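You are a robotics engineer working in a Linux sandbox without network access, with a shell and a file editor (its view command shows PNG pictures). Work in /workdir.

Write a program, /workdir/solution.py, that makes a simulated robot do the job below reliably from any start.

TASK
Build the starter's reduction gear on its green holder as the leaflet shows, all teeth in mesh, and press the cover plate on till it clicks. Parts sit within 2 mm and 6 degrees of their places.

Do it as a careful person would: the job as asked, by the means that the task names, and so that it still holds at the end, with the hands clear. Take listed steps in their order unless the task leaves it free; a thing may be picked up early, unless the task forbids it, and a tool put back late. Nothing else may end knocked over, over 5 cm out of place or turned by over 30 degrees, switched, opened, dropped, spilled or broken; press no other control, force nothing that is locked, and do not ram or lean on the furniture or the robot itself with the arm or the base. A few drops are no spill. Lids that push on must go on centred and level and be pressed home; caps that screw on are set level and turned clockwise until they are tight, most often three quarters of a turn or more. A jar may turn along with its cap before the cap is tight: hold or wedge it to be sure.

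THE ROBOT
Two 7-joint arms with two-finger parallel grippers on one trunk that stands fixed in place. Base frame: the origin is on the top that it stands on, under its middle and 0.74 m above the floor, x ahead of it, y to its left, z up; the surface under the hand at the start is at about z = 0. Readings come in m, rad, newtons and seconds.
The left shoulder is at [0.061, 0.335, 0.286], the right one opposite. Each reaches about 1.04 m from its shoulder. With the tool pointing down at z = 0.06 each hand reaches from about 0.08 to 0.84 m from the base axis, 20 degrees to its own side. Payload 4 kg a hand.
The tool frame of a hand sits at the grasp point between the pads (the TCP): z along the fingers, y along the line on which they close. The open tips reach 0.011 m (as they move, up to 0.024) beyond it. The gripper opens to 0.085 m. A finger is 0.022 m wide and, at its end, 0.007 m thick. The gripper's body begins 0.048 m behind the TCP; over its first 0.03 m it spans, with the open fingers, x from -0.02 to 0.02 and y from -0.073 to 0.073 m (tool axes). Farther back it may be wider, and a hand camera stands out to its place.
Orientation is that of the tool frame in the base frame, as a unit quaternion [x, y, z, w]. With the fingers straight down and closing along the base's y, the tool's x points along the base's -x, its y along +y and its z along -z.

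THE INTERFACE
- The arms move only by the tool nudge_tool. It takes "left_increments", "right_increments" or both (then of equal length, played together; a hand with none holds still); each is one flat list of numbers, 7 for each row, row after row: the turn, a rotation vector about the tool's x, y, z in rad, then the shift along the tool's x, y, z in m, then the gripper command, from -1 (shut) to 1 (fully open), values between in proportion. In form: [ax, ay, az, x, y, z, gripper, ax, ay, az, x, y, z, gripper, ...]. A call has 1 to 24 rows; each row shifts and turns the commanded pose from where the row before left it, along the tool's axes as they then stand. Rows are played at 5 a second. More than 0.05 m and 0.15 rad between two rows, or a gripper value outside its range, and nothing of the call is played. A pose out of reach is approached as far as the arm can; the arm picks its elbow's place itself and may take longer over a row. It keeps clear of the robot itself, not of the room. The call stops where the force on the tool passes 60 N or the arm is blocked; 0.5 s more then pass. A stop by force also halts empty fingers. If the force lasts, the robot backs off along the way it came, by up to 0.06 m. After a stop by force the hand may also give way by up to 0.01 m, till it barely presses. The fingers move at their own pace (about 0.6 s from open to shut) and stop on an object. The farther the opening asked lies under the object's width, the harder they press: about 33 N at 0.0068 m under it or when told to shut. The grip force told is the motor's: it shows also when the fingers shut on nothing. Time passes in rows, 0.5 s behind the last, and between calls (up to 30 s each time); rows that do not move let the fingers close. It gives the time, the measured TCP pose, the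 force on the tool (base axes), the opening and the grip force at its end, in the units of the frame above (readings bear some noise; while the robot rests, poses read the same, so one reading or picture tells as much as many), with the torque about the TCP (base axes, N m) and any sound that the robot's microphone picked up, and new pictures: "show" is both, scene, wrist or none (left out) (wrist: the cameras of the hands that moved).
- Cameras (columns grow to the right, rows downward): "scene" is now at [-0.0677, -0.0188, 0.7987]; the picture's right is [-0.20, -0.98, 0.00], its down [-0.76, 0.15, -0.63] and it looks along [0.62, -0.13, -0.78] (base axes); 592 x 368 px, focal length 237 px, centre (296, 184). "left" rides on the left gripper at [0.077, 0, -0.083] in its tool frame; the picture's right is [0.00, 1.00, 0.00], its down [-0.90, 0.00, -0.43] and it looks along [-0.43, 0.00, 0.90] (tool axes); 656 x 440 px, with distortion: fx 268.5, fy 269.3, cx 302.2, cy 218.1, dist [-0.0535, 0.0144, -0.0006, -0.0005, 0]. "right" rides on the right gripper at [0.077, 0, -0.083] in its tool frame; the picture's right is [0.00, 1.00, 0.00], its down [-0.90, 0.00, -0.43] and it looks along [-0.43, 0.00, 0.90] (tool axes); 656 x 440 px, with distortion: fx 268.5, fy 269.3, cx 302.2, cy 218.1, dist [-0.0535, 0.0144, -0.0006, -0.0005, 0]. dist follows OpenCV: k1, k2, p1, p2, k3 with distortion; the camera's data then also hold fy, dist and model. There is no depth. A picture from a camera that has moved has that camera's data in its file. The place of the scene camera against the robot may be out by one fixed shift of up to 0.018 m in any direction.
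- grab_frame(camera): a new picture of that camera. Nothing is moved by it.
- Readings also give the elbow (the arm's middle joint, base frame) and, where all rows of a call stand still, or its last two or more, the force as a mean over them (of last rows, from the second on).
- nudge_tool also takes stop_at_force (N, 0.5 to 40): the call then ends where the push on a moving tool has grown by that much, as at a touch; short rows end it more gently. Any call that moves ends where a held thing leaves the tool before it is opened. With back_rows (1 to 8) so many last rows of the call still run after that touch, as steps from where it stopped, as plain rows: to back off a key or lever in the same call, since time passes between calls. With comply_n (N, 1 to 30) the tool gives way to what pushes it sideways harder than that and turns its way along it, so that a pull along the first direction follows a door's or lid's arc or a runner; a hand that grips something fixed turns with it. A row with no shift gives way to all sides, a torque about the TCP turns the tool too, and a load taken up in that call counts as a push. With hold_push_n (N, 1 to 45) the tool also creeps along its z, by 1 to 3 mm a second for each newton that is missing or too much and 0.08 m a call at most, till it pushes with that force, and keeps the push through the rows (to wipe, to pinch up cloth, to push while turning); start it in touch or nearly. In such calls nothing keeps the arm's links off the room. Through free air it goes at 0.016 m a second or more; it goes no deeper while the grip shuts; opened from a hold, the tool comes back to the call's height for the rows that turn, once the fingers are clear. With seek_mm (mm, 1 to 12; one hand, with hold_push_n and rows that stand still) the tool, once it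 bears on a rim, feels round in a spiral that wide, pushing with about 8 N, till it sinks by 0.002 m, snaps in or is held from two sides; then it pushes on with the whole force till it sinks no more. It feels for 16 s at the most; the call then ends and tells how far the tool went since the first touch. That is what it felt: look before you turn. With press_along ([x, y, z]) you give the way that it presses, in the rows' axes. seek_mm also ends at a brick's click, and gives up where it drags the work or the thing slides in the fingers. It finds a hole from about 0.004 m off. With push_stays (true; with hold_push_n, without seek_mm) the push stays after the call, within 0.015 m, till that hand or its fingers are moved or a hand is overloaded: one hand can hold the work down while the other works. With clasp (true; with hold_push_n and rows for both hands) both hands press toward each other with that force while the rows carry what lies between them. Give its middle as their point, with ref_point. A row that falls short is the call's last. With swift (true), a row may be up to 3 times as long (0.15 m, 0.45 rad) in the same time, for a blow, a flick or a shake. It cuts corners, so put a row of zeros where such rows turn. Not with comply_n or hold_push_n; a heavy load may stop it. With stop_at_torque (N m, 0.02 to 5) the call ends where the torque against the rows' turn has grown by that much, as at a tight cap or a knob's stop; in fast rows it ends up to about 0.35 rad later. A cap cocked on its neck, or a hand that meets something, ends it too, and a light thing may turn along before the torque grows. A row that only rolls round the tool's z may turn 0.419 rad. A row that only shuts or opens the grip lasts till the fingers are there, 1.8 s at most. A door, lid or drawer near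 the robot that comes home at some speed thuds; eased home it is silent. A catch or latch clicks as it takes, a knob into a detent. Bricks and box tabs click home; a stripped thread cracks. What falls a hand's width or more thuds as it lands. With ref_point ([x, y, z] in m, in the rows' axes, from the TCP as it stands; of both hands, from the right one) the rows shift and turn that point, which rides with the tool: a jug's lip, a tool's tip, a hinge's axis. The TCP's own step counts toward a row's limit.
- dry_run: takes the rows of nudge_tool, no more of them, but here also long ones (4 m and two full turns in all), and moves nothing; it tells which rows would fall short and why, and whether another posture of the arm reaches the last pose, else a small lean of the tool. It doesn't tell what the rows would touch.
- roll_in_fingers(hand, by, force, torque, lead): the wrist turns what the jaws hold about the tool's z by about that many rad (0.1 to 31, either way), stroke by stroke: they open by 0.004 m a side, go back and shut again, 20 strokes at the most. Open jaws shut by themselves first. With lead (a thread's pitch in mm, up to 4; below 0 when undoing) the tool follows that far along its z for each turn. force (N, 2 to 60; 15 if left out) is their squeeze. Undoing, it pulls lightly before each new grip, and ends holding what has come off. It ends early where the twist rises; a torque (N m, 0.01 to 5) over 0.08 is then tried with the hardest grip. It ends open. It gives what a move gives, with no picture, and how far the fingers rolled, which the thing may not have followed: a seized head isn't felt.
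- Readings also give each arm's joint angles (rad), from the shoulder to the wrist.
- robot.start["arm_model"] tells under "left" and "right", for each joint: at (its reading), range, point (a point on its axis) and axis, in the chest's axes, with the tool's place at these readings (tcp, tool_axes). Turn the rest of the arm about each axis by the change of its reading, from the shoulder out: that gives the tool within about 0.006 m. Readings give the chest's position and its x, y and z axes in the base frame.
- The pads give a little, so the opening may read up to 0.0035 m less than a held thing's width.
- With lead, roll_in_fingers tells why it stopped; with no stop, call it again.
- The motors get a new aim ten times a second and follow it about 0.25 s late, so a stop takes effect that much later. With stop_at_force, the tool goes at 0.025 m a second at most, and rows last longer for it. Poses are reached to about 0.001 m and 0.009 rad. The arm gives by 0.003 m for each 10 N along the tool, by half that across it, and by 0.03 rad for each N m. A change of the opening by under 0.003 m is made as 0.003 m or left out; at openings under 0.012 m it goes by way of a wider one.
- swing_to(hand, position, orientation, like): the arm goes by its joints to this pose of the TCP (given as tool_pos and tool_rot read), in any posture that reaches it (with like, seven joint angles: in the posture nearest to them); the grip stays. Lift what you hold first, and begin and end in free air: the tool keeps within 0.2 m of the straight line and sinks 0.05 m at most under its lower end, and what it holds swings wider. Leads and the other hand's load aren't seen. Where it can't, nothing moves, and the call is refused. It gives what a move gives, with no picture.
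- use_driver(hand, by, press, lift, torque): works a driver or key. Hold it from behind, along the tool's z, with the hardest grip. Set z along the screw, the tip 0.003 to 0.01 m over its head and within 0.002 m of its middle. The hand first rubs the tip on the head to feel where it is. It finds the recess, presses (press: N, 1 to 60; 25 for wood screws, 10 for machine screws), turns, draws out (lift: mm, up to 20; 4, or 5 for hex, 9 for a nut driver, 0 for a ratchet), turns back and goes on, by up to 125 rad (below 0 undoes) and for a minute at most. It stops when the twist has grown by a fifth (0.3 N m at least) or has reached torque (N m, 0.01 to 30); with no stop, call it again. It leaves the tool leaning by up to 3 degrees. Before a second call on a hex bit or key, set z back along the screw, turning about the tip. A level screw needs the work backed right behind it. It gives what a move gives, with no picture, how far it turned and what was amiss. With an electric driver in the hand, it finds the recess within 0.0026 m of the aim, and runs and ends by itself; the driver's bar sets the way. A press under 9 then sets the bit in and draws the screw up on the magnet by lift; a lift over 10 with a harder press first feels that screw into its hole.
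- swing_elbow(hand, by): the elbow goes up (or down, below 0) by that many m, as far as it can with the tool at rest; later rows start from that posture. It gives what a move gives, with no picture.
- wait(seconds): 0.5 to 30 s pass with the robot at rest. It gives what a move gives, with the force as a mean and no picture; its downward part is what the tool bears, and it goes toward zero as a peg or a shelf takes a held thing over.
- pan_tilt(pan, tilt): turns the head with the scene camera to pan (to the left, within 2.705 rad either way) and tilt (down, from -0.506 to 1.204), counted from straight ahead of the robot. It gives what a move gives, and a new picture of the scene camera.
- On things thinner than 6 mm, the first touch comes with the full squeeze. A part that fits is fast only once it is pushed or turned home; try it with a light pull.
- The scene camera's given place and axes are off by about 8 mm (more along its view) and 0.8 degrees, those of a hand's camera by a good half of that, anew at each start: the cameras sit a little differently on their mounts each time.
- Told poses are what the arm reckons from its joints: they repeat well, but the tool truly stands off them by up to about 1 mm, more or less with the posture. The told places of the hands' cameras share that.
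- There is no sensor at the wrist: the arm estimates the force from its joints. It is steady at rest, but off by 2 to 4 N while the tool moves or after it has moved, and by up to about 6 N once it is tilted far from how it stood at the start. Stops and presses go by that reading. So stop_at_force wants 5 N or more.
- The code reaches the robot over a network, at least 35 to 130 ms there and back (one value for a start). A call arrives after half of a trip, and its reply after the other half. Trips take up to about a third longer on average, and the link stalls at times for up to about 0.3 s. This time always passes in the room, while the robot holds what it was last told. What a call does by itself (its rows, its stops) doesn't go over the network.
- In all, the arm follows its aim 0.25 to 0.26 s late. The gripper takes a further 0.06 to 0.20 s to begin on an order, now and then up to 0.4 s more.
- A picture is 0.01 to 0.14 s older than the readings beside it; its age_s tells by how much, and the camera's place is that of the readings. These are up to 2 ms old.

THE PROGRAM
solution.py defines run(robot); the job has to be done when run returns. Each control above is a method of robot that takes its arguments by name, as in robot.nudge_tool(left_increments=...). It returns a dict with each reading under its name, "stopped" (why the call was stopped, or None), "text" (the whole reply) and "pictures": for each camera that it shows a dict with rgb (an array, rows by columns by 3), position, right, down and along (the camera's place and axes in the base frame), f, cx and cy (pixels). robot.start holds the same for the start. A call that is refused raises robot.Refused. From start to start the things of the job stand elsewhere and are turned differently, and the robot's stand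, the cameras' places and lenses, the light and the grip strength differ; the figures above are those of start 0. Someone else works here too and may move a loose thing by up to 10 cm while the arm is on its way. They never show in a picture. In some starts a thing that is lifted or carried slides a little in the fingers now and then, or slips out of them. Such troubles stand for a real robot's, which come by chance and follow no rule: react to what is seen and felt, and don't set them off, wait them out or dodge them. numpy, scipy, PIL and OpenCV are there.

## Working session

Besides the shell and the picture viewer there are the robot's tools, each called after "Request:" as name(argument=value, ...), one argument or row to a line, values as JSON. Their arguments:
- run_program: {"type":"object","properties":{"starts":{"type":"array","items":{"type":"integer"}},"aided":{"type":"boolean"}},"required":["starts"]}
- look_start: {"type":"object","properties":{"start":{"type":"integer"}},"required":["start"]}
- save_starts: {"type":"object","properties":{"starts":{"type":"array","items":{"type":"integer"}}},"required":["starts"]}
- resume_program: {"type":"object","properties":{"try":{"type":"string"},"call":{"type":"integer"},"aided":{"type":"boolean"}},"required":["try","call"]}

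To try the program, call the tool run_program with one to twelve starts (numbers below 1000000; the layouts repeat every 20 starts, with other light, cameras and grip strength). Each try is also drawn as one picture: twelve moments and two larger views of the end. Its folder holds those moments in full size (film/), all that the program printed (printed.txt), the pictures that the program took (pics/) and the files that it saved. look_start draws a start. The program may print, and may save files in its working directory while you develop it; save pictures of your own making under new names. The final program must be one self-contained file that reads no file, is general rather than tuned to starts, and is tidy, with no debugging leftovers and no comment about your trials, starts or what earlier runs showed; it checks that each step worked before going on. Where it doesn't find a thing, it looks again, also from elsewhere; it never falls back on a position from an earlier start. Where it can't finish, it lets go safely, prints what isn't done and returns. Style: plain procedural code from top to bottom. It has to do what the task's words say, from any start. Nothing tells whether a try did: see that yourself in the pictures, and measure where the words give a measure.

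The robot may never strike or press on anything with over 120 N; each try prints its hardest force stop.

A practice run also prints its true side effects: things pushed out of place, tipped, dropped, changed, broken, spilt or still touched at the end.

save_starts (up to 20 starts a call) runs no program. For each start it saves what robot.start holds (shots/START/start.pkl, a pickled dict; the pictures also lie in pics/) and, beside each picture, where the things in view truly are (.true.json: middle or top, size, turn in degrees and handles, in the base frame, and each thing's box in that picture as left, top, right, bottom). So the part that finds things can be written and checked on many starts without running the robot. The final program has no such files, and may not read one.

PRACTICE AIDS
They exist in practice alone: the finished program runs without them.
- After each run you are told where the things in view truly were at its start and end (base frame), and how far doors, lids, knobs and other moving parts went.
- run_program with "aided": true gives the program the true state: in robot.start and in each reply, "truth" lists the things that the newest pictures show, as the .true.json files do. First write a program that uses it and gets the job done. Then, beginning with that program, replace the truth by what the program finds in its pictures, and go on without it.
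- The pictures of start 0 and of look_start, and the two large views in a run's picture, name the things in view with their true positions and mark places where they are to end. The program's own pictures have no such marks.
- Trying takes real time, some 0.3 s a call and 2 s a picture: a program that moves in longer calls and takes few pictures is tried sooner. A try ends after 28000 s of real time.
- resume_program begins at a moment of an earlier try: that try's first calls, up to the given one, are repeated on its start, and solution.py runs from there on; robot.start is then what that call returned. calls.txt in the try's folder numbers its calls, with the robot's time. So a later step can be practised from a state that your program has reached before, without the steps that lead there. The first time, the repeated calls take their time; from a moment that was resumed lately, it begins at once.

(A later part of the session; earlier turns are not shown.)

```bash
cd /workdir && cat src/30_vision.py src/35_room.py src/40_holder.py
```

```text
# ---------------------------------------------------------------- pictures

def picture(camera):
    """The newest picture of a camera, with the place from which it was taken."""
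    view = dict(state['reply']['pictures'][camera], camera=camera)
    u, _, v = np.linalg.svd(np.stack([view['right'], view['down'], view['along']], axis=1))
    view['told'] = u @ v
    view['tones'] = cv2.GaussianBlur(16 * np.sqrt(view['rgb'].astype(np.float32) + 8), (0, 0), 0.6)
    if camera == 'scene':
        view.update(eye=np.array(view['position']) * 1000, axes=view['told'], fy=view['f'], dist=np.zeros(5),
                    clear=np.ones(view['rgb'].shape[:2], np.uint8))
        return view
    view.update(tool=measured(camera), width=opening(camera))
    return tinted(masked(mounted(view, state['mount'].get(camera))))


def mounted(view, mount):
    """The view with the camera's mount (a shift from the grasp point and a small turn) applied."""
    if mount is None:
        mount = np.r_[(np.array(view['position']) * 1000 - view['tool'][:3]) @ view['told'], 0, 0, 0]
    return dict(view, mount=mount, eye=view['tool'][:3] + view['told'] @ mount[:3],
                axes=view['told'] @ Rotation.from_rotvec(mount[3:]).as_matrix())


def project(view, points):
    q = (points - view['eye']) @ view['axes']
    depth = np.maximum(q[..., 2], 0.45 * np.linalg.norm(q, axis=-1))
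    x, y = q[..., 0] / depth, q[..., 1] / depth
    k1, k2, p1, p2, k3 = view['dist']
    r2 = x * x + y * y
    scale = 1 + r2 * (k1 + r2 * (k2 + r2 * k3))
    return np.stack([view['cx'] + view['f'] * (x * scale + 2 * p1 * x * y + p2 * (r2 + 2 * x * x)),
                     view['cy'] + view['fy'] * (y * scale + p1 * (r2 + 2 * y * y) + 2 * p2 * x * y)], axis=-1)


def in_base(outline, tool):
    turn = axes_of(tool)
    return np.c_[outline[:, :3] @ turn.T + tool[:3], outline[:, 3:] @ turn.T]


def masked(view):
    """Marks the pixels that the hand's own fingers, and what they hold, leave clear."""
    tip, half = tip_reach(view['width']), view['width'] / 2
    blocks = [[(x, side * y, z) for x in (-wide, wide) for y, z in corners] for side in (-1, 1) for wide, corners in (
        (11.5, [(half, tip + 0.5), (half + 8, tip + 0.5), (half, tip - 38), (half + 13, tip - 38)]),
        (20, [(half, tip - 39), (half + 28, tip - 39), (73, -70), (8, -70)]))]
    blocks.append([(x, y, z) for x in (-25, 25) for y in (-38, 38) for z in (-48, -75)])
    clear = np.ones(view['rgb'].shape[:2], np.uint8)
    for block in blocks:
        pixels = project(view, np.array(block) @ axes_of(view['tool']).T + view['tool'][:3])
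        cv2.fillConvexPoly(clear, cv2.convexHull(np.round(pixels).astype(np.int32)), 0)
    open_view = clear.copy()
    if state.get('held'):
        pixels = project(view, moved(load_points(), frame(view['tool'])))
        cv2.fillConvexPoly(clear, cv2.convexHull(np.round(pixels).astype(np.int32)), 0)
    return dict(view, clear=clear, past_fingers=open_view)


def sample(image, pixels, how=cv2.INTER_LINEAR):
    pixels = np.asarray(pixels, np.float32)
    if pixels.ndim == 2:
        return sample(image, pixels[None], how)[0]
    return cv2.remap(image, pixels[..., 0], pixels[..., 1], how)


def find_edges(view, outline, reach):
    """For each point of the outline: the nearby edge in the picture, its normal, and how distinct it is."""
    pixels = project(view, outline[:, :3])
    along = project(view, outline[:, :3] + 0.1 * outline[:, 3:]) - pixels
    along /= np.linalg.norm(along, axis=1, keepdims=True) + 1e-9
    normal = along[:, ::-1] * [1, -1]
    steps = np.arange(-reach - 0.75, reach + 0.8, 0.25)
    across = pixels[:, None] + steps[:, None] * normal[:, None]
    profile = sum(sample(view['tones'], across + shift * along[:, None], cv2.INTER_CUBIC) for shift in (-0.8, 0, 0.8))
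    slope = np.linalg.norm(profile[:, 4:] - profile[:, :-4], axis=2) / 3
    steps = steps[3:-3]
    peaks = (slope[:, 1:-1] >= slope[:, 2:]) & (slope[:, 1:-1] > slope[:, :-2])
    best = np.argmax(peaks * slope[:, 1:-1] * np.exp(-(steps / reach) ** 2), axis=1)
    each = np.arange(len(best))
    a, b, c = (slope[each, best + k] for k in range(3))
    offset = steps[best] + 0.25 * np.clip(0.5 * (a - c) / np.minimum(a - 2 * b + c, -1e-6), -1, 1)
    seen = sample(view['clear'], across[:, [0, -1]], cv2.INTER_NEAREST).min(axis=1) > 0
    return pixels + offset[:, None] * normal, normal, seen * peaks[each, best] * np.clip(b / 12, 0, 1), seen


def fit(scene, guess, spread, reaches=(3, 2, 1.5, 1.5)):
    """Adjusts the numbers till the outlines of scene(numbers), pairs of view and outline, lie on edges.

    The spread says how far each number may be from its guess. Gives the numbers, and the share of
    the outlines in sight that found its edges.
    """
    guess, spread = np.array(guess, float), np.array(spread, float)
    shift = np.zeros(len(guess))

    def misses(shift):
        pairs = scene(guess + shift * spread)
        return np.concatenate([np.sum((project(view, outline[:, :3]) - pixels) * normal, axis=1)
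                               for (view, outline), (pixels, normal, _, _) in zip(pairs, found)])

    def softened(shift):
        miss = 4 * weights * misses(shift) / reach
        return np.r_[reach / 4 * np.sign(miss) * np.sqrt(np.log1p(miss * miss)), 0.3 * shift]

    for reach in reaches:
        found = [find_edges(view, outline, reach) for view, outline in scene(guess + shift * spread)]
        weights = np.concatenate([edges[2] for edges in found])
        shift = least_squares(softened, shift, max_nfev=6).x
    in_sight = sum(edges[3].sum() for edges in found)
    return guess + shift * spread, np.sum(weights * np.exp(-misses(shift) ** 2)) / max(in_sight, 0.3 * len(weights))


def overhead(view, centre, half, z, cell, layer='tones'):
    """The level z of the picture as seen from above (x along the rows), and how well each cell is seen."""
    steps = np.arange(-half, half + cell / 2, cell)
    x, y = np.meshgrid(centre[0] + steps, centre[1] + steps, indexing='ij')
    points = np.stack([x, y, np.full_like(x, z)], axis=-1)
    pixels = project(view, points)
    steep = (view['eye'][2] - z) / np.linalg.norm(points - view['eye'], axis=-1)
    ahead = (points - view['eye']) @ view['axes'][:, 2] > 0.5 * np.linalg.norm(points - view['eye'], axis=-1)
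    seen = sample(cv2.erode(view['clear'], np.ones((7, 7), np.uint8), borderValue=0), pixels, cv2.INTER_NEAREST)
    return sample(view[layer], pixels), (seen * ahead * np.maximum(steep - 0.55, 0)).astype(np.float32), points


def tinted(view):
    """Adds each pixel's warmth, greenness and lightness, counted from those of the table about it."""
    red, green, blue = np.moveaxis(2 * np.log(view['tones']), -1, 0)
    tints = np.stack([red - blue, green - (red + blue) / 2, green], axis=-1)
    image, weight, _ = overhead(dict(view, tints=tints), view['eye'], 250, 0, 6, 'tints')
    table = image[(weight > 0) & (image[..., 0] > 0.15) & (image[..., 0] < 0.72) & (image[..., 1] < 0.1)]
    tints -= np.median(table, axis=0) if len(table) else np.float32([0.43, 0.03, 10.4])
    coarse = tints[::4, ::4]
    bare = (np.abs(coarse) < [0.17, 0.04, 0.5]).all(axis=2).astype(np.float32)
    drift = cv2.GaussianBlur(coarse * bare[..., None], (0, 0), 12) / (cv2.GaussianBlur(bare, (0, 0), 12) + 0.03)[..., None]
    return dict(view, tints=tints - cv2.resize(drift, tints.shape[1::-1]))


def grain(image):
    """Edges as vectors that turn twice as fast as the edge does, of length 1 where it is distinct."""
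    gx, gy = (cv2.Sobel(image, cv2.CV_32F, *order, scale=0.125) for order in ((0, 1), (1, 0)))
    xx, yy, xy = (gx * gx).sum(axis=2), (gy * gy).sum(axis=2), (gx * gy).sum(axis=2)
    return np.stack([xx - yy, 2 * xy], axis=-1) / (xx + yy + 25)[..., None]


def stencil(outline, cell):
    """The outline drawn on cells, in three layers: the two of its grain, and the plain count."""
    half = math.ceil(np.abs(outline[:, :2]).max() / cell) + 2
    kernel = np.zeros((2 * half + 1, 2 * half + 1, 3), np.float32)
    where = np.round(outline[:, :2] / cell).astype(int) + half
    tx, ty = outline[:, 3], outline[:, 4]
    np.add.at(kernel, (where[:, 0], where[:, 1]), np.c_[ty * ty - tx * tx, -2 * tx * ty, np.ones(len(outline))])
    return kernel / len(outline)


def match(views, outlines, centre, half, cell):
    """How well the best of the outlines, all on one level, fits at each cell round the centre, and which that is."""
    total = weights = 0
    for view in views:
        image, weight, points = overhead(view, centre, half, outlines[0][0, 2], cell)
        total, weights = total + grain(image) * weight[..., None], weights + weight
    field = total / np.maximum(weights, 0.05)[..., None]
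    scores = [sum(cv2.filter2D(field[..., k], -1, kernel[..., k], borderType=cv2.BORDER_CONSTANT) for k in range(2))
              for kernel in (stencil(outline, cell) for outline in outlines)]
    return np.max(scores, axis=0), np.argmax(scores, axis=0), points


def peak(score):
    return np.unravel_index(np.argmax(score), score.shape)


def best_cells(score, apart, least, count):
    score = score + 0.01 * cv2.blur(score, (5, 5))
    top = score >= cv2.dilate(score, np.ones((2 * apart + 1, 2 * apart + 1), np.uint8))
    cells = np.argwhere(top & (score > least))
    return [tuple(cell) for cell in cells[np.argsort(-score[tuple(cells.T)])[:count]]]


# ---------------------------------------------------------------- keeping clear of things

def surface(thing):
    return moved(BODY[thing['form']['kind']], frame(thing['place']) @ frame(thing['form']['origin']))


def obstacles(but=None):
    fixed = [moved(BODY[name], frame(state[at])) for name, at in
             (('holder', 'holder'), ('wall', 'holder'), ('leaflet', 'leaflet'), ('block', 'block')) if at in state]
    things = [surface(thing) for thing in state['loose'] + state['built'] if thing is not but]
    return np.vstack([BODY['robot'], *fixed, *things])


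def hand_points(q, width):
    corners = [(box[i, 0], box[j, 1], box[k, 2]) for box in gripper_boxes(width) for i, j, k in np.ndindex(2, 2, 2)]
    return np.array(corners) @ axes_of(q).T + q[:3]


def room(poses, width, points, load=None):
    """The least gap between the points and the hand, with the points of its load, at any of the poses."""
    boxes = gripper_boxes(width)
    if load is not None:
        load = load @ FINGERS_DOWN
        boxes = np.concatenate([boxes, [[load.min(axis=0), load.max(axis=0)]]])
    least = 100.0
    for q in poses:
        near = (points[np.linalg.norm(points[:, :2] - q[:2], axis=1) < 150 + 330 * np.hypot(*q[4:])] - q[:3]) @ axes_of(q)
        gaps = np.maximum(np.maximum(boxes[:, :1] - near, near - boxes[:, 1:]), 0)
        over_table = hand_points(q, width)[:, 2].min() - state['holder'][2]
        least = min(least, np.linalg.norm(gaps, axis=2).min(initial=100), 10 * (over_table - 1))
    return least


def load_points():
    """The held part's surface in the hand's axes, or None."""
    return state['held'] and surface(state['held'])


def wound(hand, q):
    return np.r_[q[:3], nearest(q[3], middle_yaw(hand, q)), q[4:]]


def strain(hand, q):
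    """How awkward the pose is for the arm: 0 in the middle of its range, 10 or more beyond it."""
    wrist = q[:3] - 310 * axes_of(q)[:, 2]
    stretch = np.linalg.norm(wrist - np.r_[SHOULDER[hand], 286])
    twist = abs(q[3] - middle_yaw(hand, q))
    if not 225 < stretch < 740 or twist > 3.0:
        return 10.0
    return max(0, 300 - stretch) / 40 + max(0, stretch - 600) / 60 + 2 * max(0, twist - 1.9) + 0.05 * twist


def way_to(hand, goal, height=SKY, then=(), but=None):
    """A free way to the goal at that height: straight, by the holder, or after a step toward the holder. Or None.

    The arm has to reach all of it, and from there the further poses.
    """
    if strain(hand, goal) >= 10:
        return None
    start, points = state['aim'][hand], obstacles(but)
    leave, arrive = (np.r_[state['holder'][:2], max(height, start[2], goal[2]), q[3:]] for q in (start, goal))
    for way in (route(hand, start, goal, height), route(hand, start, leave, SKY) + route(hand, arrive, goal, height),
                [start] + route(hand, start + pose(*(0.25 * (leave - start)[:2]), 0), goal, height)):
        free = room(stations(way[0], way[1:], 30, 0.3), state['width'][hand], points, load_points()) >= 1
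        if free and reachable(hand, way + list(then)):
            return way
    return None


def go(hand, goal, height=SKY, then=(), but=None, show='none'):
    """Takes the hand to the goal if there is a way, and tells whether it came there."""
    ease_arm(hand)
    way = way_to(hand, goal, height, then, but)
    return way is not None and move(hand, way, show=show)


def park(hand):
    """Swings the arm as far to its own side as there is room, and tells whether it is out of the way."""
    for turn in np.arange(1.3, -0.9, -0.3):
        for radius, z in ((390, 210), (330, 210), (280, 330)):
            xy = SHOULDER[hand] + polar(radius, state['holder'][3] + SIDE[hand] * turn)
            if go(hand, pose(*xy, z, middle_yaw(hand, xy) - SIDE[hand] * 1.2), z):
                return True
    return False


def take_turn(hand):
    """Tells whether this arm may work, after getting the other one out of its way."""
    if state['at work'] != hand and park(OTHER[hand]):
        state['at work'] = hand
    return state['at work'] == hand


# ---------------------------------------------------------------- the holder and the cameras' mounts

def spot_holder(view, centre, half):
    """The holder's place (x, y, z, yaw, pitch, roll) in one picture, and how sure that is."""
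    image, weight, points = overhead(view, centre, half, 30, 4)
    green = (image[..., 1] - image[..., 0] > 0.06 * image[..., 1]) & (image[..., 1] > image[..., 2]) & (weight > 0)
    amount = cv2.GaussianBlur(green.astype(np.float32), (0, 0), 9)
    if amount.max() < 0.45:
        return None, 0.0
    score, _, points = match([view], [np.vstack([arc(30, 62, 90), arc(17, 62, 50)])], points[peak(amount)], 90, 1.5)
    near, yaws = points[peak(score)], np.arange(0, TURN, 0.04)
    score, best, points = match([view], [turned(oblong(-50, 75, 60, 6, 60, 2), yaw) for yaw in yaws], near, 120, 1.5)
    cell = peak(score * (np.linalg.norm(points[..., :2] - near[:2], axis=-1) < 5))
    return fit(lambda place: [(view, placed(HOLDER, place))], [*points[cell][:2], 0, yaws[best[cell]], 0, 0],
               [5, 5, 5, 0.05, 0.01, 0.01], (5, 3, 2, 1.5))


def calibrate(hand, views):
    """Finds how the hand's camera sits, from pictures of the holder and of the hand's own fingers."""
    spotted = [(view, *spot_holder(view, state['holder'], 120)) for view in views]
    spotted = [(view, project(view, placed(HOLDER, place)[:, :3])) for view, place, sure in spotted if sure > 0.5]
    if len(spotted) < 4:
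        return False
    guess = np.r_[np.mean([view['mount'] for view, _ in spotted], axis=0), state['holder'][:4]]
    spread = np.array([6, 6, 6, 0.012, 0.012, 0.012, 30, 30, 2, 0.1])

    def misses(shift):
        numbers = guess + shift * spread
        points = placed(HOLDER, numbers[6:])[:, :3]
        return np.concatenate([0.2 * (project(mounted(view, numbers[:6]), points) - pixels).ravel()
                               for view, pixels in spotted] + [shift])

    def scene(numbers, fingers):
        pairs, outline = [], placed(HOLDER, numbers[6:])
        for view, _ in spotted:
            view = mounted(view, numbers[:6])
            pairs.append((view, outline))
            if fingers:
                pairs.append((dict(view, clear=np.ones_like(view['clear'])), in_base(FINGERS, view['tool'])))
        return pairs

    numbers = guess + least_squares(misses, np.zeros(10), loss='soft_l1').x * spread
    numbers, _ = fit(lambda numbers: scene(numbers, False), numbers, spread * [1, 1, 1, 1, 1, 1, 1, 1, 0.01, 1])
    numbers, sure = fit(lambda numbers: scene(numbers, True), numbers, spread, (4, 3, 2, 1.5))
    if sure < 0.5:
        return False
    state['mount'][hand], state['holder seen by'][hand] = numbers[:6], numbers[6:]
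    return True
```

```bash
cd /workdir && cat src/45_search.py src/50_survey.py
```

```text
# ---------------------------------------------------------------- finding things in pictures

def hidden(view, points):
    """Which of the points lie low down behind the block or the gear, as the view sees them."""
    def sight_line_at(z):
        return points + (view['eye'] - points) * (z - points[..., 2:]) / (view['eye'][2] - points[..., 2:])

    behind = np.linalg.norm(sight_line_at(75)[..., :2] - state['holder'][:2], axis=-1) < 45
    if 'block' in state:
        behind |= (np.abs(moved(sight_line_at(63), np.linalg.inv(frame(state['block'])))[..., :2]) < (68, 33)).all(axis=-1)
    return behind & (points[..., 2] < 50)


def tint_shares(views, tints, centre, half, z, cell):
    """For each cell of the level round the centre: how much the views agree that it has each of the tints."""
    total = weights = 0
    for view in views:
        masks = np.dstack([cv2.inRange(view['tints'], *tint) for tint in tints]).astype(np.float32) / 255
        image, weight, points = overhead(dict(view, masks=masks), centre, half, z, cell, 'masks')
        weight = (weight * np.float32([1, 0.2])[hidden(view, points).astype(int)]) ** 2
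        total, weights = total + np.moveaxis(np.atleast_3d(image), 2, 0) * weight, weights + weight
    return total / np.maximum(weights, 0.002), points


def along(share, outline, cell):
    return cv2.filter2D(share, -1, stencil(outline, cell)[..., 2], borderType=cv2.BORDER_CONSTANT)


def find_leaflet(views):
    """Notes the middle of the leaflet's foot: a long line with white behind it and none before it."""
    (share,), points = tint_shares(views, [GREY], by_holder(190, 0), 340, 0, 2.5)
    near = np.linalg.norm(points[..., :2] - by_holder(190, 0), axis=-1) < 120
    best = 0.5
    for yaw in state['holder'][3] + np.arange(-0.2, 0.2, 0.02):
        behind, before = (along(share, turned(edge((x, -210, 0), (x, 210, 0), 200), yaw), 2.5) for x in (4, -4))
        score = (behind - before) * near
        if score.max() > best:
            best, state['leaflet'] = score.max(), np.r_[points[peak(score)], yaw]


def find_block(views):
    """Notes the place of the wooden block that holds the sun gear."""
    yaws, centre = np.arange(0, TURN / 2, 0.04), by_holder(-80, 0)
    score, best, points = match(views, [turned(BLOCK, yaw) for yaw in yaws], centre, 500, 2)
    (wood,), _ = tint_shares(views, [WOOD], centre, 500, 63, 2)
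    score = score * (along(wood, arc(22, 0, 60), 2) > 0.5)
    if score.max() > 0.42:
        state['block'] = np.r_[points[peak(score)][:2], 0, yaws[best[peak(score)]]]


def seen_from(name, xy):
    """The spot in the axes of the holder, the block or the leaflet."""
    return moved(np.r_[xy[:2], 0], np.linalg.inv(frame(state[name])))[:2]


def ground(shape, xy):
    """The height of what the form would rest on at this spot, or None if it could not be there."""
    (x, y), (behind, beside) = seen_from('holder', xy), seen_from('leaflet', xy)
    on_block = 'block' in state and (np.abs(seen_from('block', xy)) < (65, 30)).all()
    on_tower, on_bolt = math.hypot(x, y) < 34, math.hypot(abs(x - 12.5) - 50.5, abs(y) - 48) < 10
    if on_tower or on_bolt or behind > (0 if abs(beside) < 230 else 150):
        return None
    if shape is STANDING['sun']:
        return 0 if np.linalg.norm(state.get('block', xy)[:2] - xy) < 160 else None
    if on_block and shape['around'] < 30:
        return 63
    return 6 if -50 < x < 75 and abs(y) < 60 else 0


def patches(shape, views, centre, half):
    """Spots where the form's tint lies on bare ground as it would on the part, each with how much so."""
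    cell, spots = 1.5 if half < 200 else 2.0, []
    face, around = np.vstack([arc(radius, 0, 90) for radius in shape['face']]), arc(shape['around'], 0, 90)
    levels = [(0, centre, half)]
    if 'block' in state and shape['kind'] in state['may lie']:
        levels.append((63, state['block'], 100))
    for rise, middle, wide in levels:
        (share, wood, green), points = tint_shares(views, [shape['tint'], WOOD, GREEN], middle, wide, shape['level'] + rise, cell)
        score = (along(share, face, cell) - along(share, around, cell)) * np.minimum(2 * along(wood + green, around, cell), 1)
        for spot in best_cells(score, round(min(shape['around'], 30) / cell), 0.3, 80):
            height = ground(shape, points[spot][:2])
            if height is not None and abs(height - rise) < 10:
                spots.append((score[spot], np.r_[points[spot][:2], height]))
    return sorted(spots, key=lambda spot: -spot[0])[:10]


def stands_out(thing, view):
    """How much of a narrow band round the thing's silhouette shows bare ground."""
    body = np.zeros_like(view['clear'])
    cv2.fillConvexPoly(body, cv2.convexHull(np.round(project(view, surface(thing))).astype(np.int32)), 1)
    band = (cv2.dilate(body, np.ones((9, 9))) > cv2.dilate(body, np.ones((3, 3)))) & (view['clear'] > 0)
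    bare = cv2.inRange(view['tints'], *WOOD) | cv2.inRange(view['tints'], *GREEN)
    return np.count_nonzero(bare[band]) / max(1, band.sum())


def sharpest(views, point):
    """The view that shows the point best, or None."""
    seeing = [view for view in views if overhead(view, point, 12, point[2], 12)[1].min() > 0]
    about = point + arc(10, 0, 6)[:, :3]
    return min(seeing, default=None, key=lambda view: view['eye'][2] + 2 * np.linalg.norm(view['eye'][:2] - point[:2])
               + 600 * hidden(view, about).mean())


def flattened(outline, view, near, level):
    """The outline, if it stood near that spot, as the view throws it on the level."""
    scale = (view['eye'][2] - level) / (view['eye'][2] - outline[:, 2:3])
    under = view['eye'][:2] - near[:2]
    return np.c_[under + (outline[:, :2] - under) * scale, np.full(len(outline), level), outline[:, 3:]]


def refine(shape, views, place):
    """The form's place, fitted to the views, and how well it fits. It counts as upright unless it clearly leans."""
    def scene(place):
        return [(view, placed(shape['outline'], place)) for view in views]

    if shape['tilt']:
        place, sure = fit(scene, place, [3, 3, 1, 0.1, shape['tilt'], shape['tilt']])
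        if np.hypot(*place[4:]) > 0.08:
            return place, sure
        top = moved(np.array([0, 0, shape['level']]), frame(place))
        place = pose(*top[:2], floor_of(views[0]['camera']), place[3])
    return fit(scene, place, [3, 3, 0.2 + 8 * shape['tilt'], 0.1 * bool(shape['period']), 0, 0])


def pin_down(shape, view, near):
    """The thing of this form that fits best close to a spot, with how sure that is."""
    floor, size = floor_of(view['camera']) + near[2], np.abs(shape['outline'][:, :2]).max()
    cell, slack = min(max(size / 40, 0.5), 1.3), 4 + size / 2
    yaws = np.arange(0, shape['period'] or 0.01, min(0.12, 2 * cell / size))
    outlines = [flattened(placed(shape['outline'], [0, 0, floor, yaw]), view, near, shape['level'] + floor) for yaw in yaws]
    score, best, points = match([view], outlines, near, 1.2 * size + slack, cell)
    score = score * (np.linalg.norm(points[..., :2] - near[:2], axis=-1) < slack)
    found = []
    for spot in best_cells(score, 1, 0.7 * score.max() - 0.01, 3):
        place, sure = refine(shape, [view], pose(*points[spot][:2], floor, yaws[best[spot]]))
        if shape['around'] < 30 and size < 30:
            sure *= stands_out({'form': shape, 'place': place}, view)
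        found.append({'form': shape, 'place': place, 'sure': sure})
    return max(found, key=lambda thing: thing['sure'])


def search(kind, views, centre, half):
    """The things of this kind that the views show round the centre, the surest first."""
    found, wanted = [], PARTS[kind]['count'] - built(kind)
    others = [thing for thing in state['loose'] if thing['form']['kind'] != kind and thing['sure'] > 0.7]
    for shape in FORMS:
        sought = shape is STANDING[kind] or shape['kind'] == kind and kind in state['may lie']
        for share, near in patches(shape, views, centre, half) if sought else ():
            view = sharpest(views, near + [0, 0, shape['level']])
            if view and sum(thing['sure'] > 0.84 for thing in found) < wanted:
                thing = pin_down(shape, view, near)
                thing['sure'] *= min(1, share / 0.75) ** 0.5 * (1 if shape is STANDING[kind] else 0.9)
                found += [] if listed(thing, others) else [thing]
    found.sort(key=lambda thing: -thing['sure'])
    return [thing for k, thing in enumerate(found) if thing['sure'] > 0.45 and not listed(thing, found[:k])]


def listed(thing, things):
    """Whether one of the things takes up this one's spot."""
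    return any(np.linalg.norm(np.vstack([surface(other), other['place'][:3]])[:, :2] - thing['place'][:2], axis=1).min() < 8
               for other in things)


def shows_slot(view, place):
    """Whether a damper, seen from above, is darker in its middle than at its two ends."""
    light = [sample(view['tints'], project(view, placed(edge((-2, y, 14), (2, y, 14), 5), place)[:, :3]))[:, 2].mean()
             for y in (-6, -1.5, 0, 1.5, 6)]
    return min(light[0], light[4]) - min(light[1:4]) > 0.11


def tooth_angle(view, place):
    """The direction of one of a planet's 18 teeth."""
    circles = np.stack([placed(arc(radius, 11.5, 180), np.r_[place[:3], 0])[:, :3] for radius in (10.4, 10.9, 11.4)])
    shade = sample(view['tones'], project(view, circles), cv2.INTER_CUBIC)[..., 2].mean(axis=0)
    return np.angle(np.sum(shade * np.exp(18j * (np.arange(180) + 0.5) * TURN / 180))) / 18


# ---------------------------------------------------------------- looking about

def by_holder(x, y):
    return moved(np.array([x, y, 0]), frame(state['holder']))[:2]


def holder_for(hand):
    """The holder's place as this hand reckons it."""
    return state['holder seen by'].get(hand, state['holder'])


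def floor_of(hand):
    return holder_for(hand)[2]


def camera_over(xy, z, yaw):
    """The pose at this height that brings the hand's camera right over the point."""
    return pose(*(xy[:2] + polar(77, yaw)), z, yaw)


def look(hand, q, height=SKY):
    """The picture that the hand's camera takes at the pose, or None if it doesn't get there."""
    return picture(hand) if go(hand, q, height, show='wrist') else None


def look_down(hand, xy, yaw, z=SKY, back=0):
    """A picture of the spot from as nearly above it as the hand can; best at this yaw, and this far back."""
    for more, up in ((0, 0), (50, 0), (-30, 70), (100, 40), (160, 90)):
        for turn in (0, 0.5, -0.5, 1.1, -1.1, 1.8, -1.8, 2.6, -2.6):
            q = wound(hand, camera_over(xy[:2] - polar(back + more, yaw + turn), z + up, yaw + turn))
            view = strain(hand, q) < 2.2 and room([q], OPEN, BODY['robot']) > 40 and look(hand, q, z)
            if view:
                return view
    return None


def find_holder():
    """Looks for the holder in the pictures at hand, then with the head turned this way and that."""
    views = [picture(camera) for camera in state['reply']['pictures']]
    for pan in (0.0, 0.6, -0.6, None):
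        place, sure = max((spot_holder(view, (320, 0), 400) for view in views), key=lambda found: found[1])
        if sure > 0.5:
            state['holder'] = np.r_[place[:2], 0, nearest(place[3], 0)]
            state['leaflet'] = np.r_[by_holder(150, 0), state['holder'][2:]]
            return True
        if pan is not None:
            state['reply'] = state['robot'].pan_tilt(pan=pan, tilt=1.0)
            views = [picture('scene')]
    return False


def survey(hand):
    """Pictures all round the holder and of the hand's side of the table. The first also show the camera's mount."""
    side, middle = SIDE[hand], middle_yaw(hand, state['holder'])
    if not take_turn(hand):
        return []
    views = []
    for turn, z, back in ((-2.3, 265, 30), (-1.5, 140, 0), (-0.8, 265, -30), (0.0, 140, 60), (0.8, 265, 30),
                          (1.6, 140, 0), (2.3, 265, -30)):
        yaw = middle + side * turn
        views.append(look(hand, camera_over(state['holder'][:2] - polar(back, yaw), z, yaw)))
    if hand not in state['mount'] and calibrate(hand, [view for view in views if view]):
        state['holder'] = state['holder seen by'][hand]
    for q in (pose(190, side * 90, 265, side * 2.6), pose(340, side * 330, 265, side * 2.7),
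              camera_over(by_holder(40, side * 280), 265, state['holder'][3] + side * TURN / 4)):
        views.append(look(hand, wound(hand, q), 265))
    return [mounted(view, state['mount'][hand]) for view in views if view and hand in state['mount']]


def take_stock():
    """Looks over the whole table and lists the loose things on it."""
    views = [view for hand in sorted(HANDS, key=lambda hand: hand != state['at work']) for view in survey(hand)]
    if not views:
        return
    find_leaflet(views)
    find_block(views)
    state['loose'] = []
    for kind in sorted(PARTS, key=lambda kind: kind == 'damper'):
        if built(kind) < PARTS[kind]['count']:
            note(search(kind, views, by_holder(-80, 0), 500), PARTS[kind]['count'] - built(kind) + 1)


def look_about(hand, kind, spot):
    """Lists the things of this kind that two high pictures show round the spot."""
    state['width'][hand] = OPEN
    state['may lie'].add(kind)
    views = [look_down(hand, spot, middle_yaw(hand, spot) + turn, 240, 40) for turn in (-TURN / 4, TURN / 4)]
    found = search(kind, [view for view in views if view], spot, 260) if any(views) else []
    note(found, 2)


def note(things, most):
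    """Adds the most promising of the things to the list."""
    new = [thing for thing in things if promise(thing) > 0.3 and not listed(thing, state['loose'])]
    state['loose'] += sorted(new, key=promise, reverse=True)[:most]


def promise(thing):
    """How likely the thing is one of the gear's parts, which lie about its holder, and is to be had."""
    away = np.linalg.norm(thing['place'][:2] - state['holder'][:2])
    misses = sum(kind == thing['form']['kind'] and np.linalg.norm(spot[:2] - thing['place'][:2]) < 15
                 for kind, spot in state['misses'])
    return thing['sure'] - away / 2500 - max(0, away - 420) / 400 - 0.15 * misses


def built(kind):
    return sum(thing['form']['kind'] == kind for thing in state['built'])
```

```bash
cd /workdir && cat src/60_pick.py src/70_seat.py src/90_run.py
```

```text
# ---------------------------------------------------------------- picking a part up

# How the fingers can come at a grip: their lean, their shift to the side and how much wider than the part they open.
APPROACHES = [(0, 0, 12)] + [(side * lean, -side * 4, 12) for lean in (0.3, 0.6, 0.8) for side in (1, -1)]
CRAMPED = [(lean, shift, 5) for lean, shift, _ in APPROACHES] + [(0, 7, 5), (0, -7, 5)]


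def lean_of(matrix):
    return math.acos(np.clip(matrix[2, 2], -1, 1))


def rests(shape, relation):
    """The forms in which a part can be set down, if it is held so; the most useful first.

    Each comes with its rank and with its place in the hand's axes.
    """
    kind = shape['kind']
    standing = [relation @ frame(shape['origin']) @ frame([0, 0, 0, turn]) for turn in (0, STANDING[kind]['period'])]
    forms = [(rank, rest, own @ np.linalg.inv(frame(rest['origin'])))
             for rank, rest in enumerate(rest for rest in FORMS if rest['kind'] == kind) for own in standing]
    return [option for option in forms if lean_of(option[2]) < 0.9]


def grasp_options(thing):
    """The ways to close on the thing without touching anything else, the best first.

    The detour is 0 if the part can go straight into the gear, 1 if it has first to be stood on the table,
    and more if it has first to be laid down in another way.
    """
    shape, points, options = thing['form'], obstacles(thing), []
    for x, y, z, yaw, width, bite in shape['grips']:
        for lean, shift, spare in APPROACHES + (CRAMPED if shape['around'] < 30 else []):
            depth = min(bite, (z - 1.6 - 7.5 * math.sin(abs(lean))) / math.cos(lean))
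            grasp = frame([x, y, z, yaw, lean]) @ frame([shift, 0, tip_reach(width) - depth])
            q = place_of(frame(thing['place']) @ grasp)
            costs = {hand: strain(hand, wound(hand, q)) for hand in HANDS}
            gap = room([q, raised(q, 40)], width + spare, points) if min(costs.values()) < 10 else 0
            if gap < 1.2:
                continue
            slant = lean_of(np.linalg.inv(frame(shape['origin'])) @ grasp)
            detour = 0 if slant < PARTS[shape['kind']]['lean'] else 1 + rests(shape, np.linalg.inv(grasp))[0][0]
            for hand in (hand for hand in HANDS if costs[hand] < 10):
                cost = (costs[hand] + abs(lean) + 2 * slant + max(0, 10 - gap) / 4 + (12 - spare) / 3 + width / 8
                        + 0.7 * (hand != state['at work']) + 0.1 * abs(wound(hand, q)[3] - state['aim'][hand][3]))
                options.append({'detour': detour, 'cost': cost, 'hand': hand, 'pose': wound(hand, q), 'width': width,
                                'open': width + spare, 'hover': raised(wound(hand, q), max(depth, 2) + 14)})
    return sorted(options, key=lambda plan: (plan['detour'], plan['cost']))


def over(plan):
    return at_height(plan['pose'], max(plan['hover'][2] + 5, 120))


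def choose_grasp(thing):
    """The best of the ways to take the thing that an arm reaches, or None."""
    options = grasp_options(thing)
    for detour, hand in dict.fromkeys((plan['detour'], plan['hand']) for plan in options):
        plans = [plan for plan in options if plan['detour'] == detour and plan['hand'] == hand]
        for plan in plans[:16] if take_turn(hand) else ():
            state['width'][hand] = plan['open']
            if way_to(hand, over(plan), then=[plan['pose']], but=thing):
                return plan
    return None


def revisit(thing, view):
    """Strikes the thing off the list, and lists it anew if the close picture shows it there or near by."""
    state['loose'] = [other for other in state['loose'] if other is not thing]
    if view is None:
        return None
    kind, near = thing['form']['kind'], thing['place'][:2]
    seen = pin_down(thing['form'], view, np.r_[near, ground(thing['form'], near) or 0])
    if seen['sure'] < 0.7:
        found = [seen] + search(kind, [view], near, 130)
        seen = max(found, key=lambda seen: seen['sure'] - 0.2 * (np.linalg.norm(seen['place'][:2] - near) > 20))
    if seen['sure'] < 0.55 or promise(seen) < 0.2:
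        return None
    if seen['form'] is STANDING['planet']:
        seen['place'][3] = tooth_angle(view, seen['place'])
    if seen['form'] is STANDING['damper'] or seen['form'] is BLANK_DAMPER:
        seen['form'] = STANDING['damper'] if shows_slot(view, seen['place']) else BLANK_DAMPER
    state['loose'] = [other for other in state['loose'] if not listed(other, [seen])] + [seen]
    return seen


def holds(hand):
    return state['held'] is not None and abs(opening(hand) - state['held']['width']) < 2


def withdraw(hand, width, z=SKY):
    """Opens the fingers this far and draws them straight up."""
    set_fingers(hand, width)
    state['held'] = None
    move(hand, [at_height(state['aim'][hand], max(z, state['aim'][hand][2] + 20))], step=25)


def aloft(q):
    """The pose, at the height at which the held part passes over the gear."""
    return at_height(q, max(SKY, (125 if built('sun') else 110) + q[2] - moved(load_points(), frame(q))[:, 2].min()))


def grasp(plan, thing, above):
    """Comes down over the thing, makes sure that it still lies there, closes on it and lifts it."""
    shape, hand, q = thing['form'], plan['hand'], plan['pose']
    relation = np.linalg.inv(frame(thing['place'])) @ frame(q)
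    state['width'][hand] = plan['open']
    if not (go(hand, over(plan), then=[q], but=thing)
            and move(hand, [plan['hover']], step=15, show='wrist', stop_at_force=12)):
        return withdraw(hand, plan['open'])
    close = picture(hand)
    place, sure = refine(shape, [close], thing['place'])
    if sure < 0.4 or np.abs(place_of(frame(place) @ relation) - q)[:2].max() > 3:
        return withdraw(hand, plan['open'])
    thing['place'], _ = refine(shape, [above, close], thing['place'])
    target = place_of(frame(thing['place']) @ relation)
    q = np.r_[target[:3], nearest(target[3], q[3]), target[4:]]
    move(hand, [at_height(q, plan['hover'][2]), q], step=5, stop_at_force=9)
    if measured(hand)[2] > q[2] + 2.5:
        return withdraw(hand, plan['open'])
    set_fingers(hand, max(0.0, plan['width'] - 8))
    miss = place_of(np.linalg.inv(frame(measured(hand))) @ frame(q))
    state['held'] = {'form': shape, 'width': plan['width'],
                     'place': place_of(frame(miss * pose(1, 0, 1, 0, 1, 0)) @ np.linalg.inv(relation))}
    if not holds(hand):
        return withdraw(hand, plan['open'])
    state['loose'] = [other for other in state['loose'] if other is not thing]
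    move(hand, [raised(q, 8)], step=4)
    move(hand, [aloft(q)], step=25)


def fetch(kind):
    """Finds a part of this kind and lifts it. Gives the way in which it was taken, or None."""
    if not any(thing['form']['kind'] == kind and promise(thing) > 0.3 for thing in state['loose']):
        state['may lie'].add(kind)
        take_stock()
    thing = max((thing for thing in state['loose'] if thing['form']['kind'] == kind), key=promise, default=None)
    if thing is None:
        return None
    plan = choose_grasp(thing)
    for _ in range(4):
        hand = state['at work']
        state['width'][hand] = OPEN
        above = look_down(hand, thing['place'], (plan['pose'] if plan else state['aim'][hand])[3])
        expected, thing = thing['place'], revisit(thing, above)
        if thing is None:
            state['misses'].append((kind, expected))
            return look_about(hand, kind, expected)
        plan = choose_grasp(thing)
        if plan and plan['hand'] == hand and np.linalg.norm(thing['place'][:2] - expected[:2]) < 25:
            grasp(plan, thing, above)
            if state['held']:
                return plan
    state['misses'].append((kind, thing['place']))
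    return None


def put_down(hand):
    """Sets the held part on a free patch of the table, standing if the hand can lean so far."""
    held, points, floor, options = state['held'], obstacles(), floor_of(hand), []
    move(hand, [aloft(state['aim'][hand])], step=25)
    spots = [by_holder(x, y) for x in range(-190, 101, 35) for y in range(-280, 281, 35)]
    gaps = [np.linalg.norm(points[points[:, 2] < SKY, :2] - xy, axis=1).min() for xy in spots]
    size = np.abs(held['form']['outline'][:, :2]).max()
    for rank, shape, relation in rests(held['form'], frame(held['place'])):
        for xy, gap in zip(spots, gaps):
            for yaw in np.arange(0, TURN, TURN / 8) if gap > size + 25 else ():
                q = wound(hand, place_of(frame([*xy, floor, yaw]) @ np.linalg.inv(relation)))
                foot = moved(load_points(), frame(q))[:, 2].min()
                fall = max(0, foot + 2.5 - hand_points(q, held['width'])[:, 2].min())
                cost = strain(hand, q) + strain(hand, wound(hand, pose(*xy, 30))) + max(0, size + 80 - gap) / 30
                cost += 5 * rank + max(0, fall - 8) + 0.2 * abs(q[3] - state['aim'][hand][3])
                options.append((cost, raised(q, floor - foot + fall), shape, pose(*xy, floor, yaw)))
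    for _, q, shape, place in sorted(options, key=lambda option: option[0])[:40]:
        if holds(hand) and room([q], held['width'] + 12, points) > 3 and go(hand, raised(q, 30), aloft(q)[2], then=[q]):
            state['loose'].append({'form': shape, 'place': place, 'sure': 1.0})
            break
    else:
        q = raised(state['aim'][hand], floor - moved(load_points(), frame(state['aim'][hand]))[:, 2].min())
    if holds(hand) and move(hand, [raised(q, 6)], step=10, stop_at_force=9):
        move(hand, [raised(q, -1)], step=2, stop_at_force=6)
    withdraw(hand, held['width'] + 12)


# ---------------------------------------------------------------- putting a part into the gear

def gear_place(hand):
    """The gear's axis on the table and the direction of its ear, as this hand reckons them."""
    return holder_for(hand) + state['play']


def homes(hand, kind):
    """The places, all alike, in which the next part of this kind is at home."""
    *axis, floor, ear = gear_place(hand)
    pocket, pin = (first + built(kind) * TURN / 3 for first in (ear + TURN / 2, state['pin']))
    meshed = pin - (48 * (pin - ear - TURN / 2) - TURN / 2) / 18
    out, yaw, count = {'case': ((0, 0), ear, 1), 'damper': (polar(42.95, pocket), pocket, 2),
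                       'ring': ((0, 0), pocket, 3), 'bush': (polar(18.75, pin), 0, 18),
                       'planet': (polar(18.75, pin), meshed, 18)}.get(kind, ((0, 0), 0, 18))
    return [pose(*np.add(axis, out), floor + PARTS[kind]['seat'], yaw + k * TURN / count) for k in range(count)]


def see_gear(hand):
    """Looks down on the gear, and notes how its case and the carrier's pins stand. Gives the picture, or None."""
    state['width'][hand] = OPEN
    view = look_down(hand, state['holder'], state['aim'][hand][3], back=28)
    if view is None:
        return None
    rim = placed(CASE_RIM, [0, 0, PARTS['case']['seat']])
    axis, sure = fit(lambda place: [(view, placed(rim, place))], holder_for(hand), [2, 2, 0.2, 0.03])
    if sure > 0.5:
        state['play'] = (axis - holder_for(hand)) * [0.5, 0.5, 0, 1]
    if built('carrier') and not built('sun'):
        top = np.vstack([threefold(PIN)] + [turned(placed(BUSH, [18.75, 0, 66]), k * TURN / 3) for k in range(built('bush'))])
        top = placed(top, [0, 0, PARTS['carrier']['seat']])
        yaws = state['pin'] + np.arange(-TURN / 6, TURN / 6, 0.02)
        _, best, _ = match([view], [flattened(placed(top, [0, 0, axis[2], yaw]), view, axis, 90) for yaw in yaws], axis, 30, 0.3)
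        place, _ = fit(lambda place: [(view, placed(top, place))], [*axis[:3], yaws[best[100, 100]]], [0.3, 0.3, 0.1, 0.05])
        state['pin'] = place[3]
    return view


def seen_home(hand, kind):
    """How distinctly, from 0 to 1, a picture shows the next part of this kind in its place."""
    view = see_gear(hand)
    if view is None:
        return 0.0
    _, _, distinct, seen = find_edges(view, placed(MARKS[kind], homes(hand, kind)[0]), 2)
    return np.median(distinct[seen]) if seen.any() else 0.0


def insert(hand, kind, q):
    """Lowers the held part, feeling for its hole if need be, as far as the fingers can go with it."""
    part, width = PARTS[kind], state['held']['width']
    clear = 0 if kind == 'case' else floor_of(hand) + RIM + 1 - hand_points(q, width)[:, 2].min()
    drop = max(part['drop'], clear)
    lead = load_points()[np.argmin(moved(load_points(), frame(q))[:, 2])]
    for seek, twist in ((3, 0), (4, 0.12), (5, -0.12)):
        q = q + pose(0, 0, 0, twist * (kind in ('planet', 'sun')))
        hover = raised(q, part['entry'] + 4)
        move(hand, [hover], step=20)
        trim(hand, hover, 0.45, lead)
        for _ in range(2):
            if not holds(hand):
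                return False
            if move(hand, [raised(q, drop)], step=2, stop_at_force=6):
                return True
        bear_down(hand, 8, seek_mm=seek)
        miss = measured(hand) - q
        if miss[2] < drop + 2 and np.hypot(*miss[:2]) < seek + 2:
            return move(hand, [at_height(state['aim'][hand], q[2] + drop)], step=10)
        move(hand, [raised(state['aim'][hand], 20)], step=20)
    return False


def seat(hand, kind):
    """Carries the held part to the gear and lets it go there, once it has entered its place."""
    relation = frame(state['held']['place']) @ frame(state['held']['form']['origin'])
    poses = [wound(hand, place_of(frame(home) @ np.linalg.inv(relation))) for home in homes(hand, kind)]
    for q in sorted(poses, key=lambda q: strain(hand, q) + 0.2 * abs(q[3] - state['aim'][hand][3])):
        if holds(hand) and go(hand, aloft(q), then=[raised(q, PARTS[kind]['drop'])]):
            if insert(hand, kind, q):
                withdraw(hand, state['held']['width'] + 7, state['aim'][hand][2] + 25)
            return


def press_home(hand, kind):
    """Presses the part down with the finger tips, and tells whether they then rest where its top should be."""
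    part = PARTS[kind]
    q = pose(*homes(hand, kind)[0][:2], floor_of(hand) + part['top'] + tip_reach(part['tips']), state['aim'][hand][3])
    state['width'][hand] = part['tips']
    move(hand, [at_height(q, max(state['aim'][hand][2], q[2] + 20))])
    move(hand, [raised(q, 12)], step=8, stop_at_force=8)
    move(hand, [raised(q, -4)], step=2, stop_at_force=7)
    state['heard'] = ''
    for force in part['press']:
        if measured(hand)[2] > q[2] + 1.5 or kind == 'cover' and 'snap' not in state['heard']:
            bear_down(hand, force)
    down = abs(measured(hand)[2] - q[2]) < 1.5
    withdraw(hand, part['tips'])
    return down


def build_in(kind):
    """Gets the next part of this kind into the gear, trying anew where that fails."""
    for _ in range(10):
        plan = fetch(kind)
        if plan is None:
            continue
        hand = plan['hand']
        if not plan['detour']:
            seat(hand, kind)
        if holds(hand):
            put_down(hand)
            continue
        last_seen, doubt = state['aim'][hand], 0.78 if state['held'] else 0.5
        if state['held']:
            withdraw(hand, plan['open'])
        if np.linalg.norm(last_seen[:2] - state['holder'][:2]) < 70 and press_home(hand, kind) and seen_home(hand, kind) > doubt:
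            state['built'].append({'form': STANDING[kind], 'place': homes(hand, kind)[0]})
            return True
        look_about(hand, kind, last_seen)
    return False


# ---------------------------------------------------------------- the job

def begin(robot):
    state.clear()
    state.update({'robot': robot, 'reply': robot.start, 'heard': '', 'mount': {}, 'holder seen by': {}, 'at work': None,
                  'loose': [], 'built': [], 'misses': [], 'may lie': {'carrier'}, 'held': None, 'pin': 0.0, 'play': np.zeros(4)})
    state['aim'] = {hand: measured(hand) for hand in HANDS}
    state['width'] = {hand: OPEN for hand in HANDS}


def missing():
    return [kind for kind, part in PARTS.items() for _ in range(part['count'] - built(kind))]


def finish():
    while missing() and build_in(missing()[0]):
        pass
    if state['at work']:
        park(state['at work'])
    print('Not done, still to be built in: ' + ', '.join(missing()) if missing() else 'The gear is built and its cover clicked on.')


def run(robot):
    begin(robot)
    if not find_holder():
        print('Not done: the green holder is nowhere to be seen, so no part is built in.')
        return
    take_stock()
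    finish()
```

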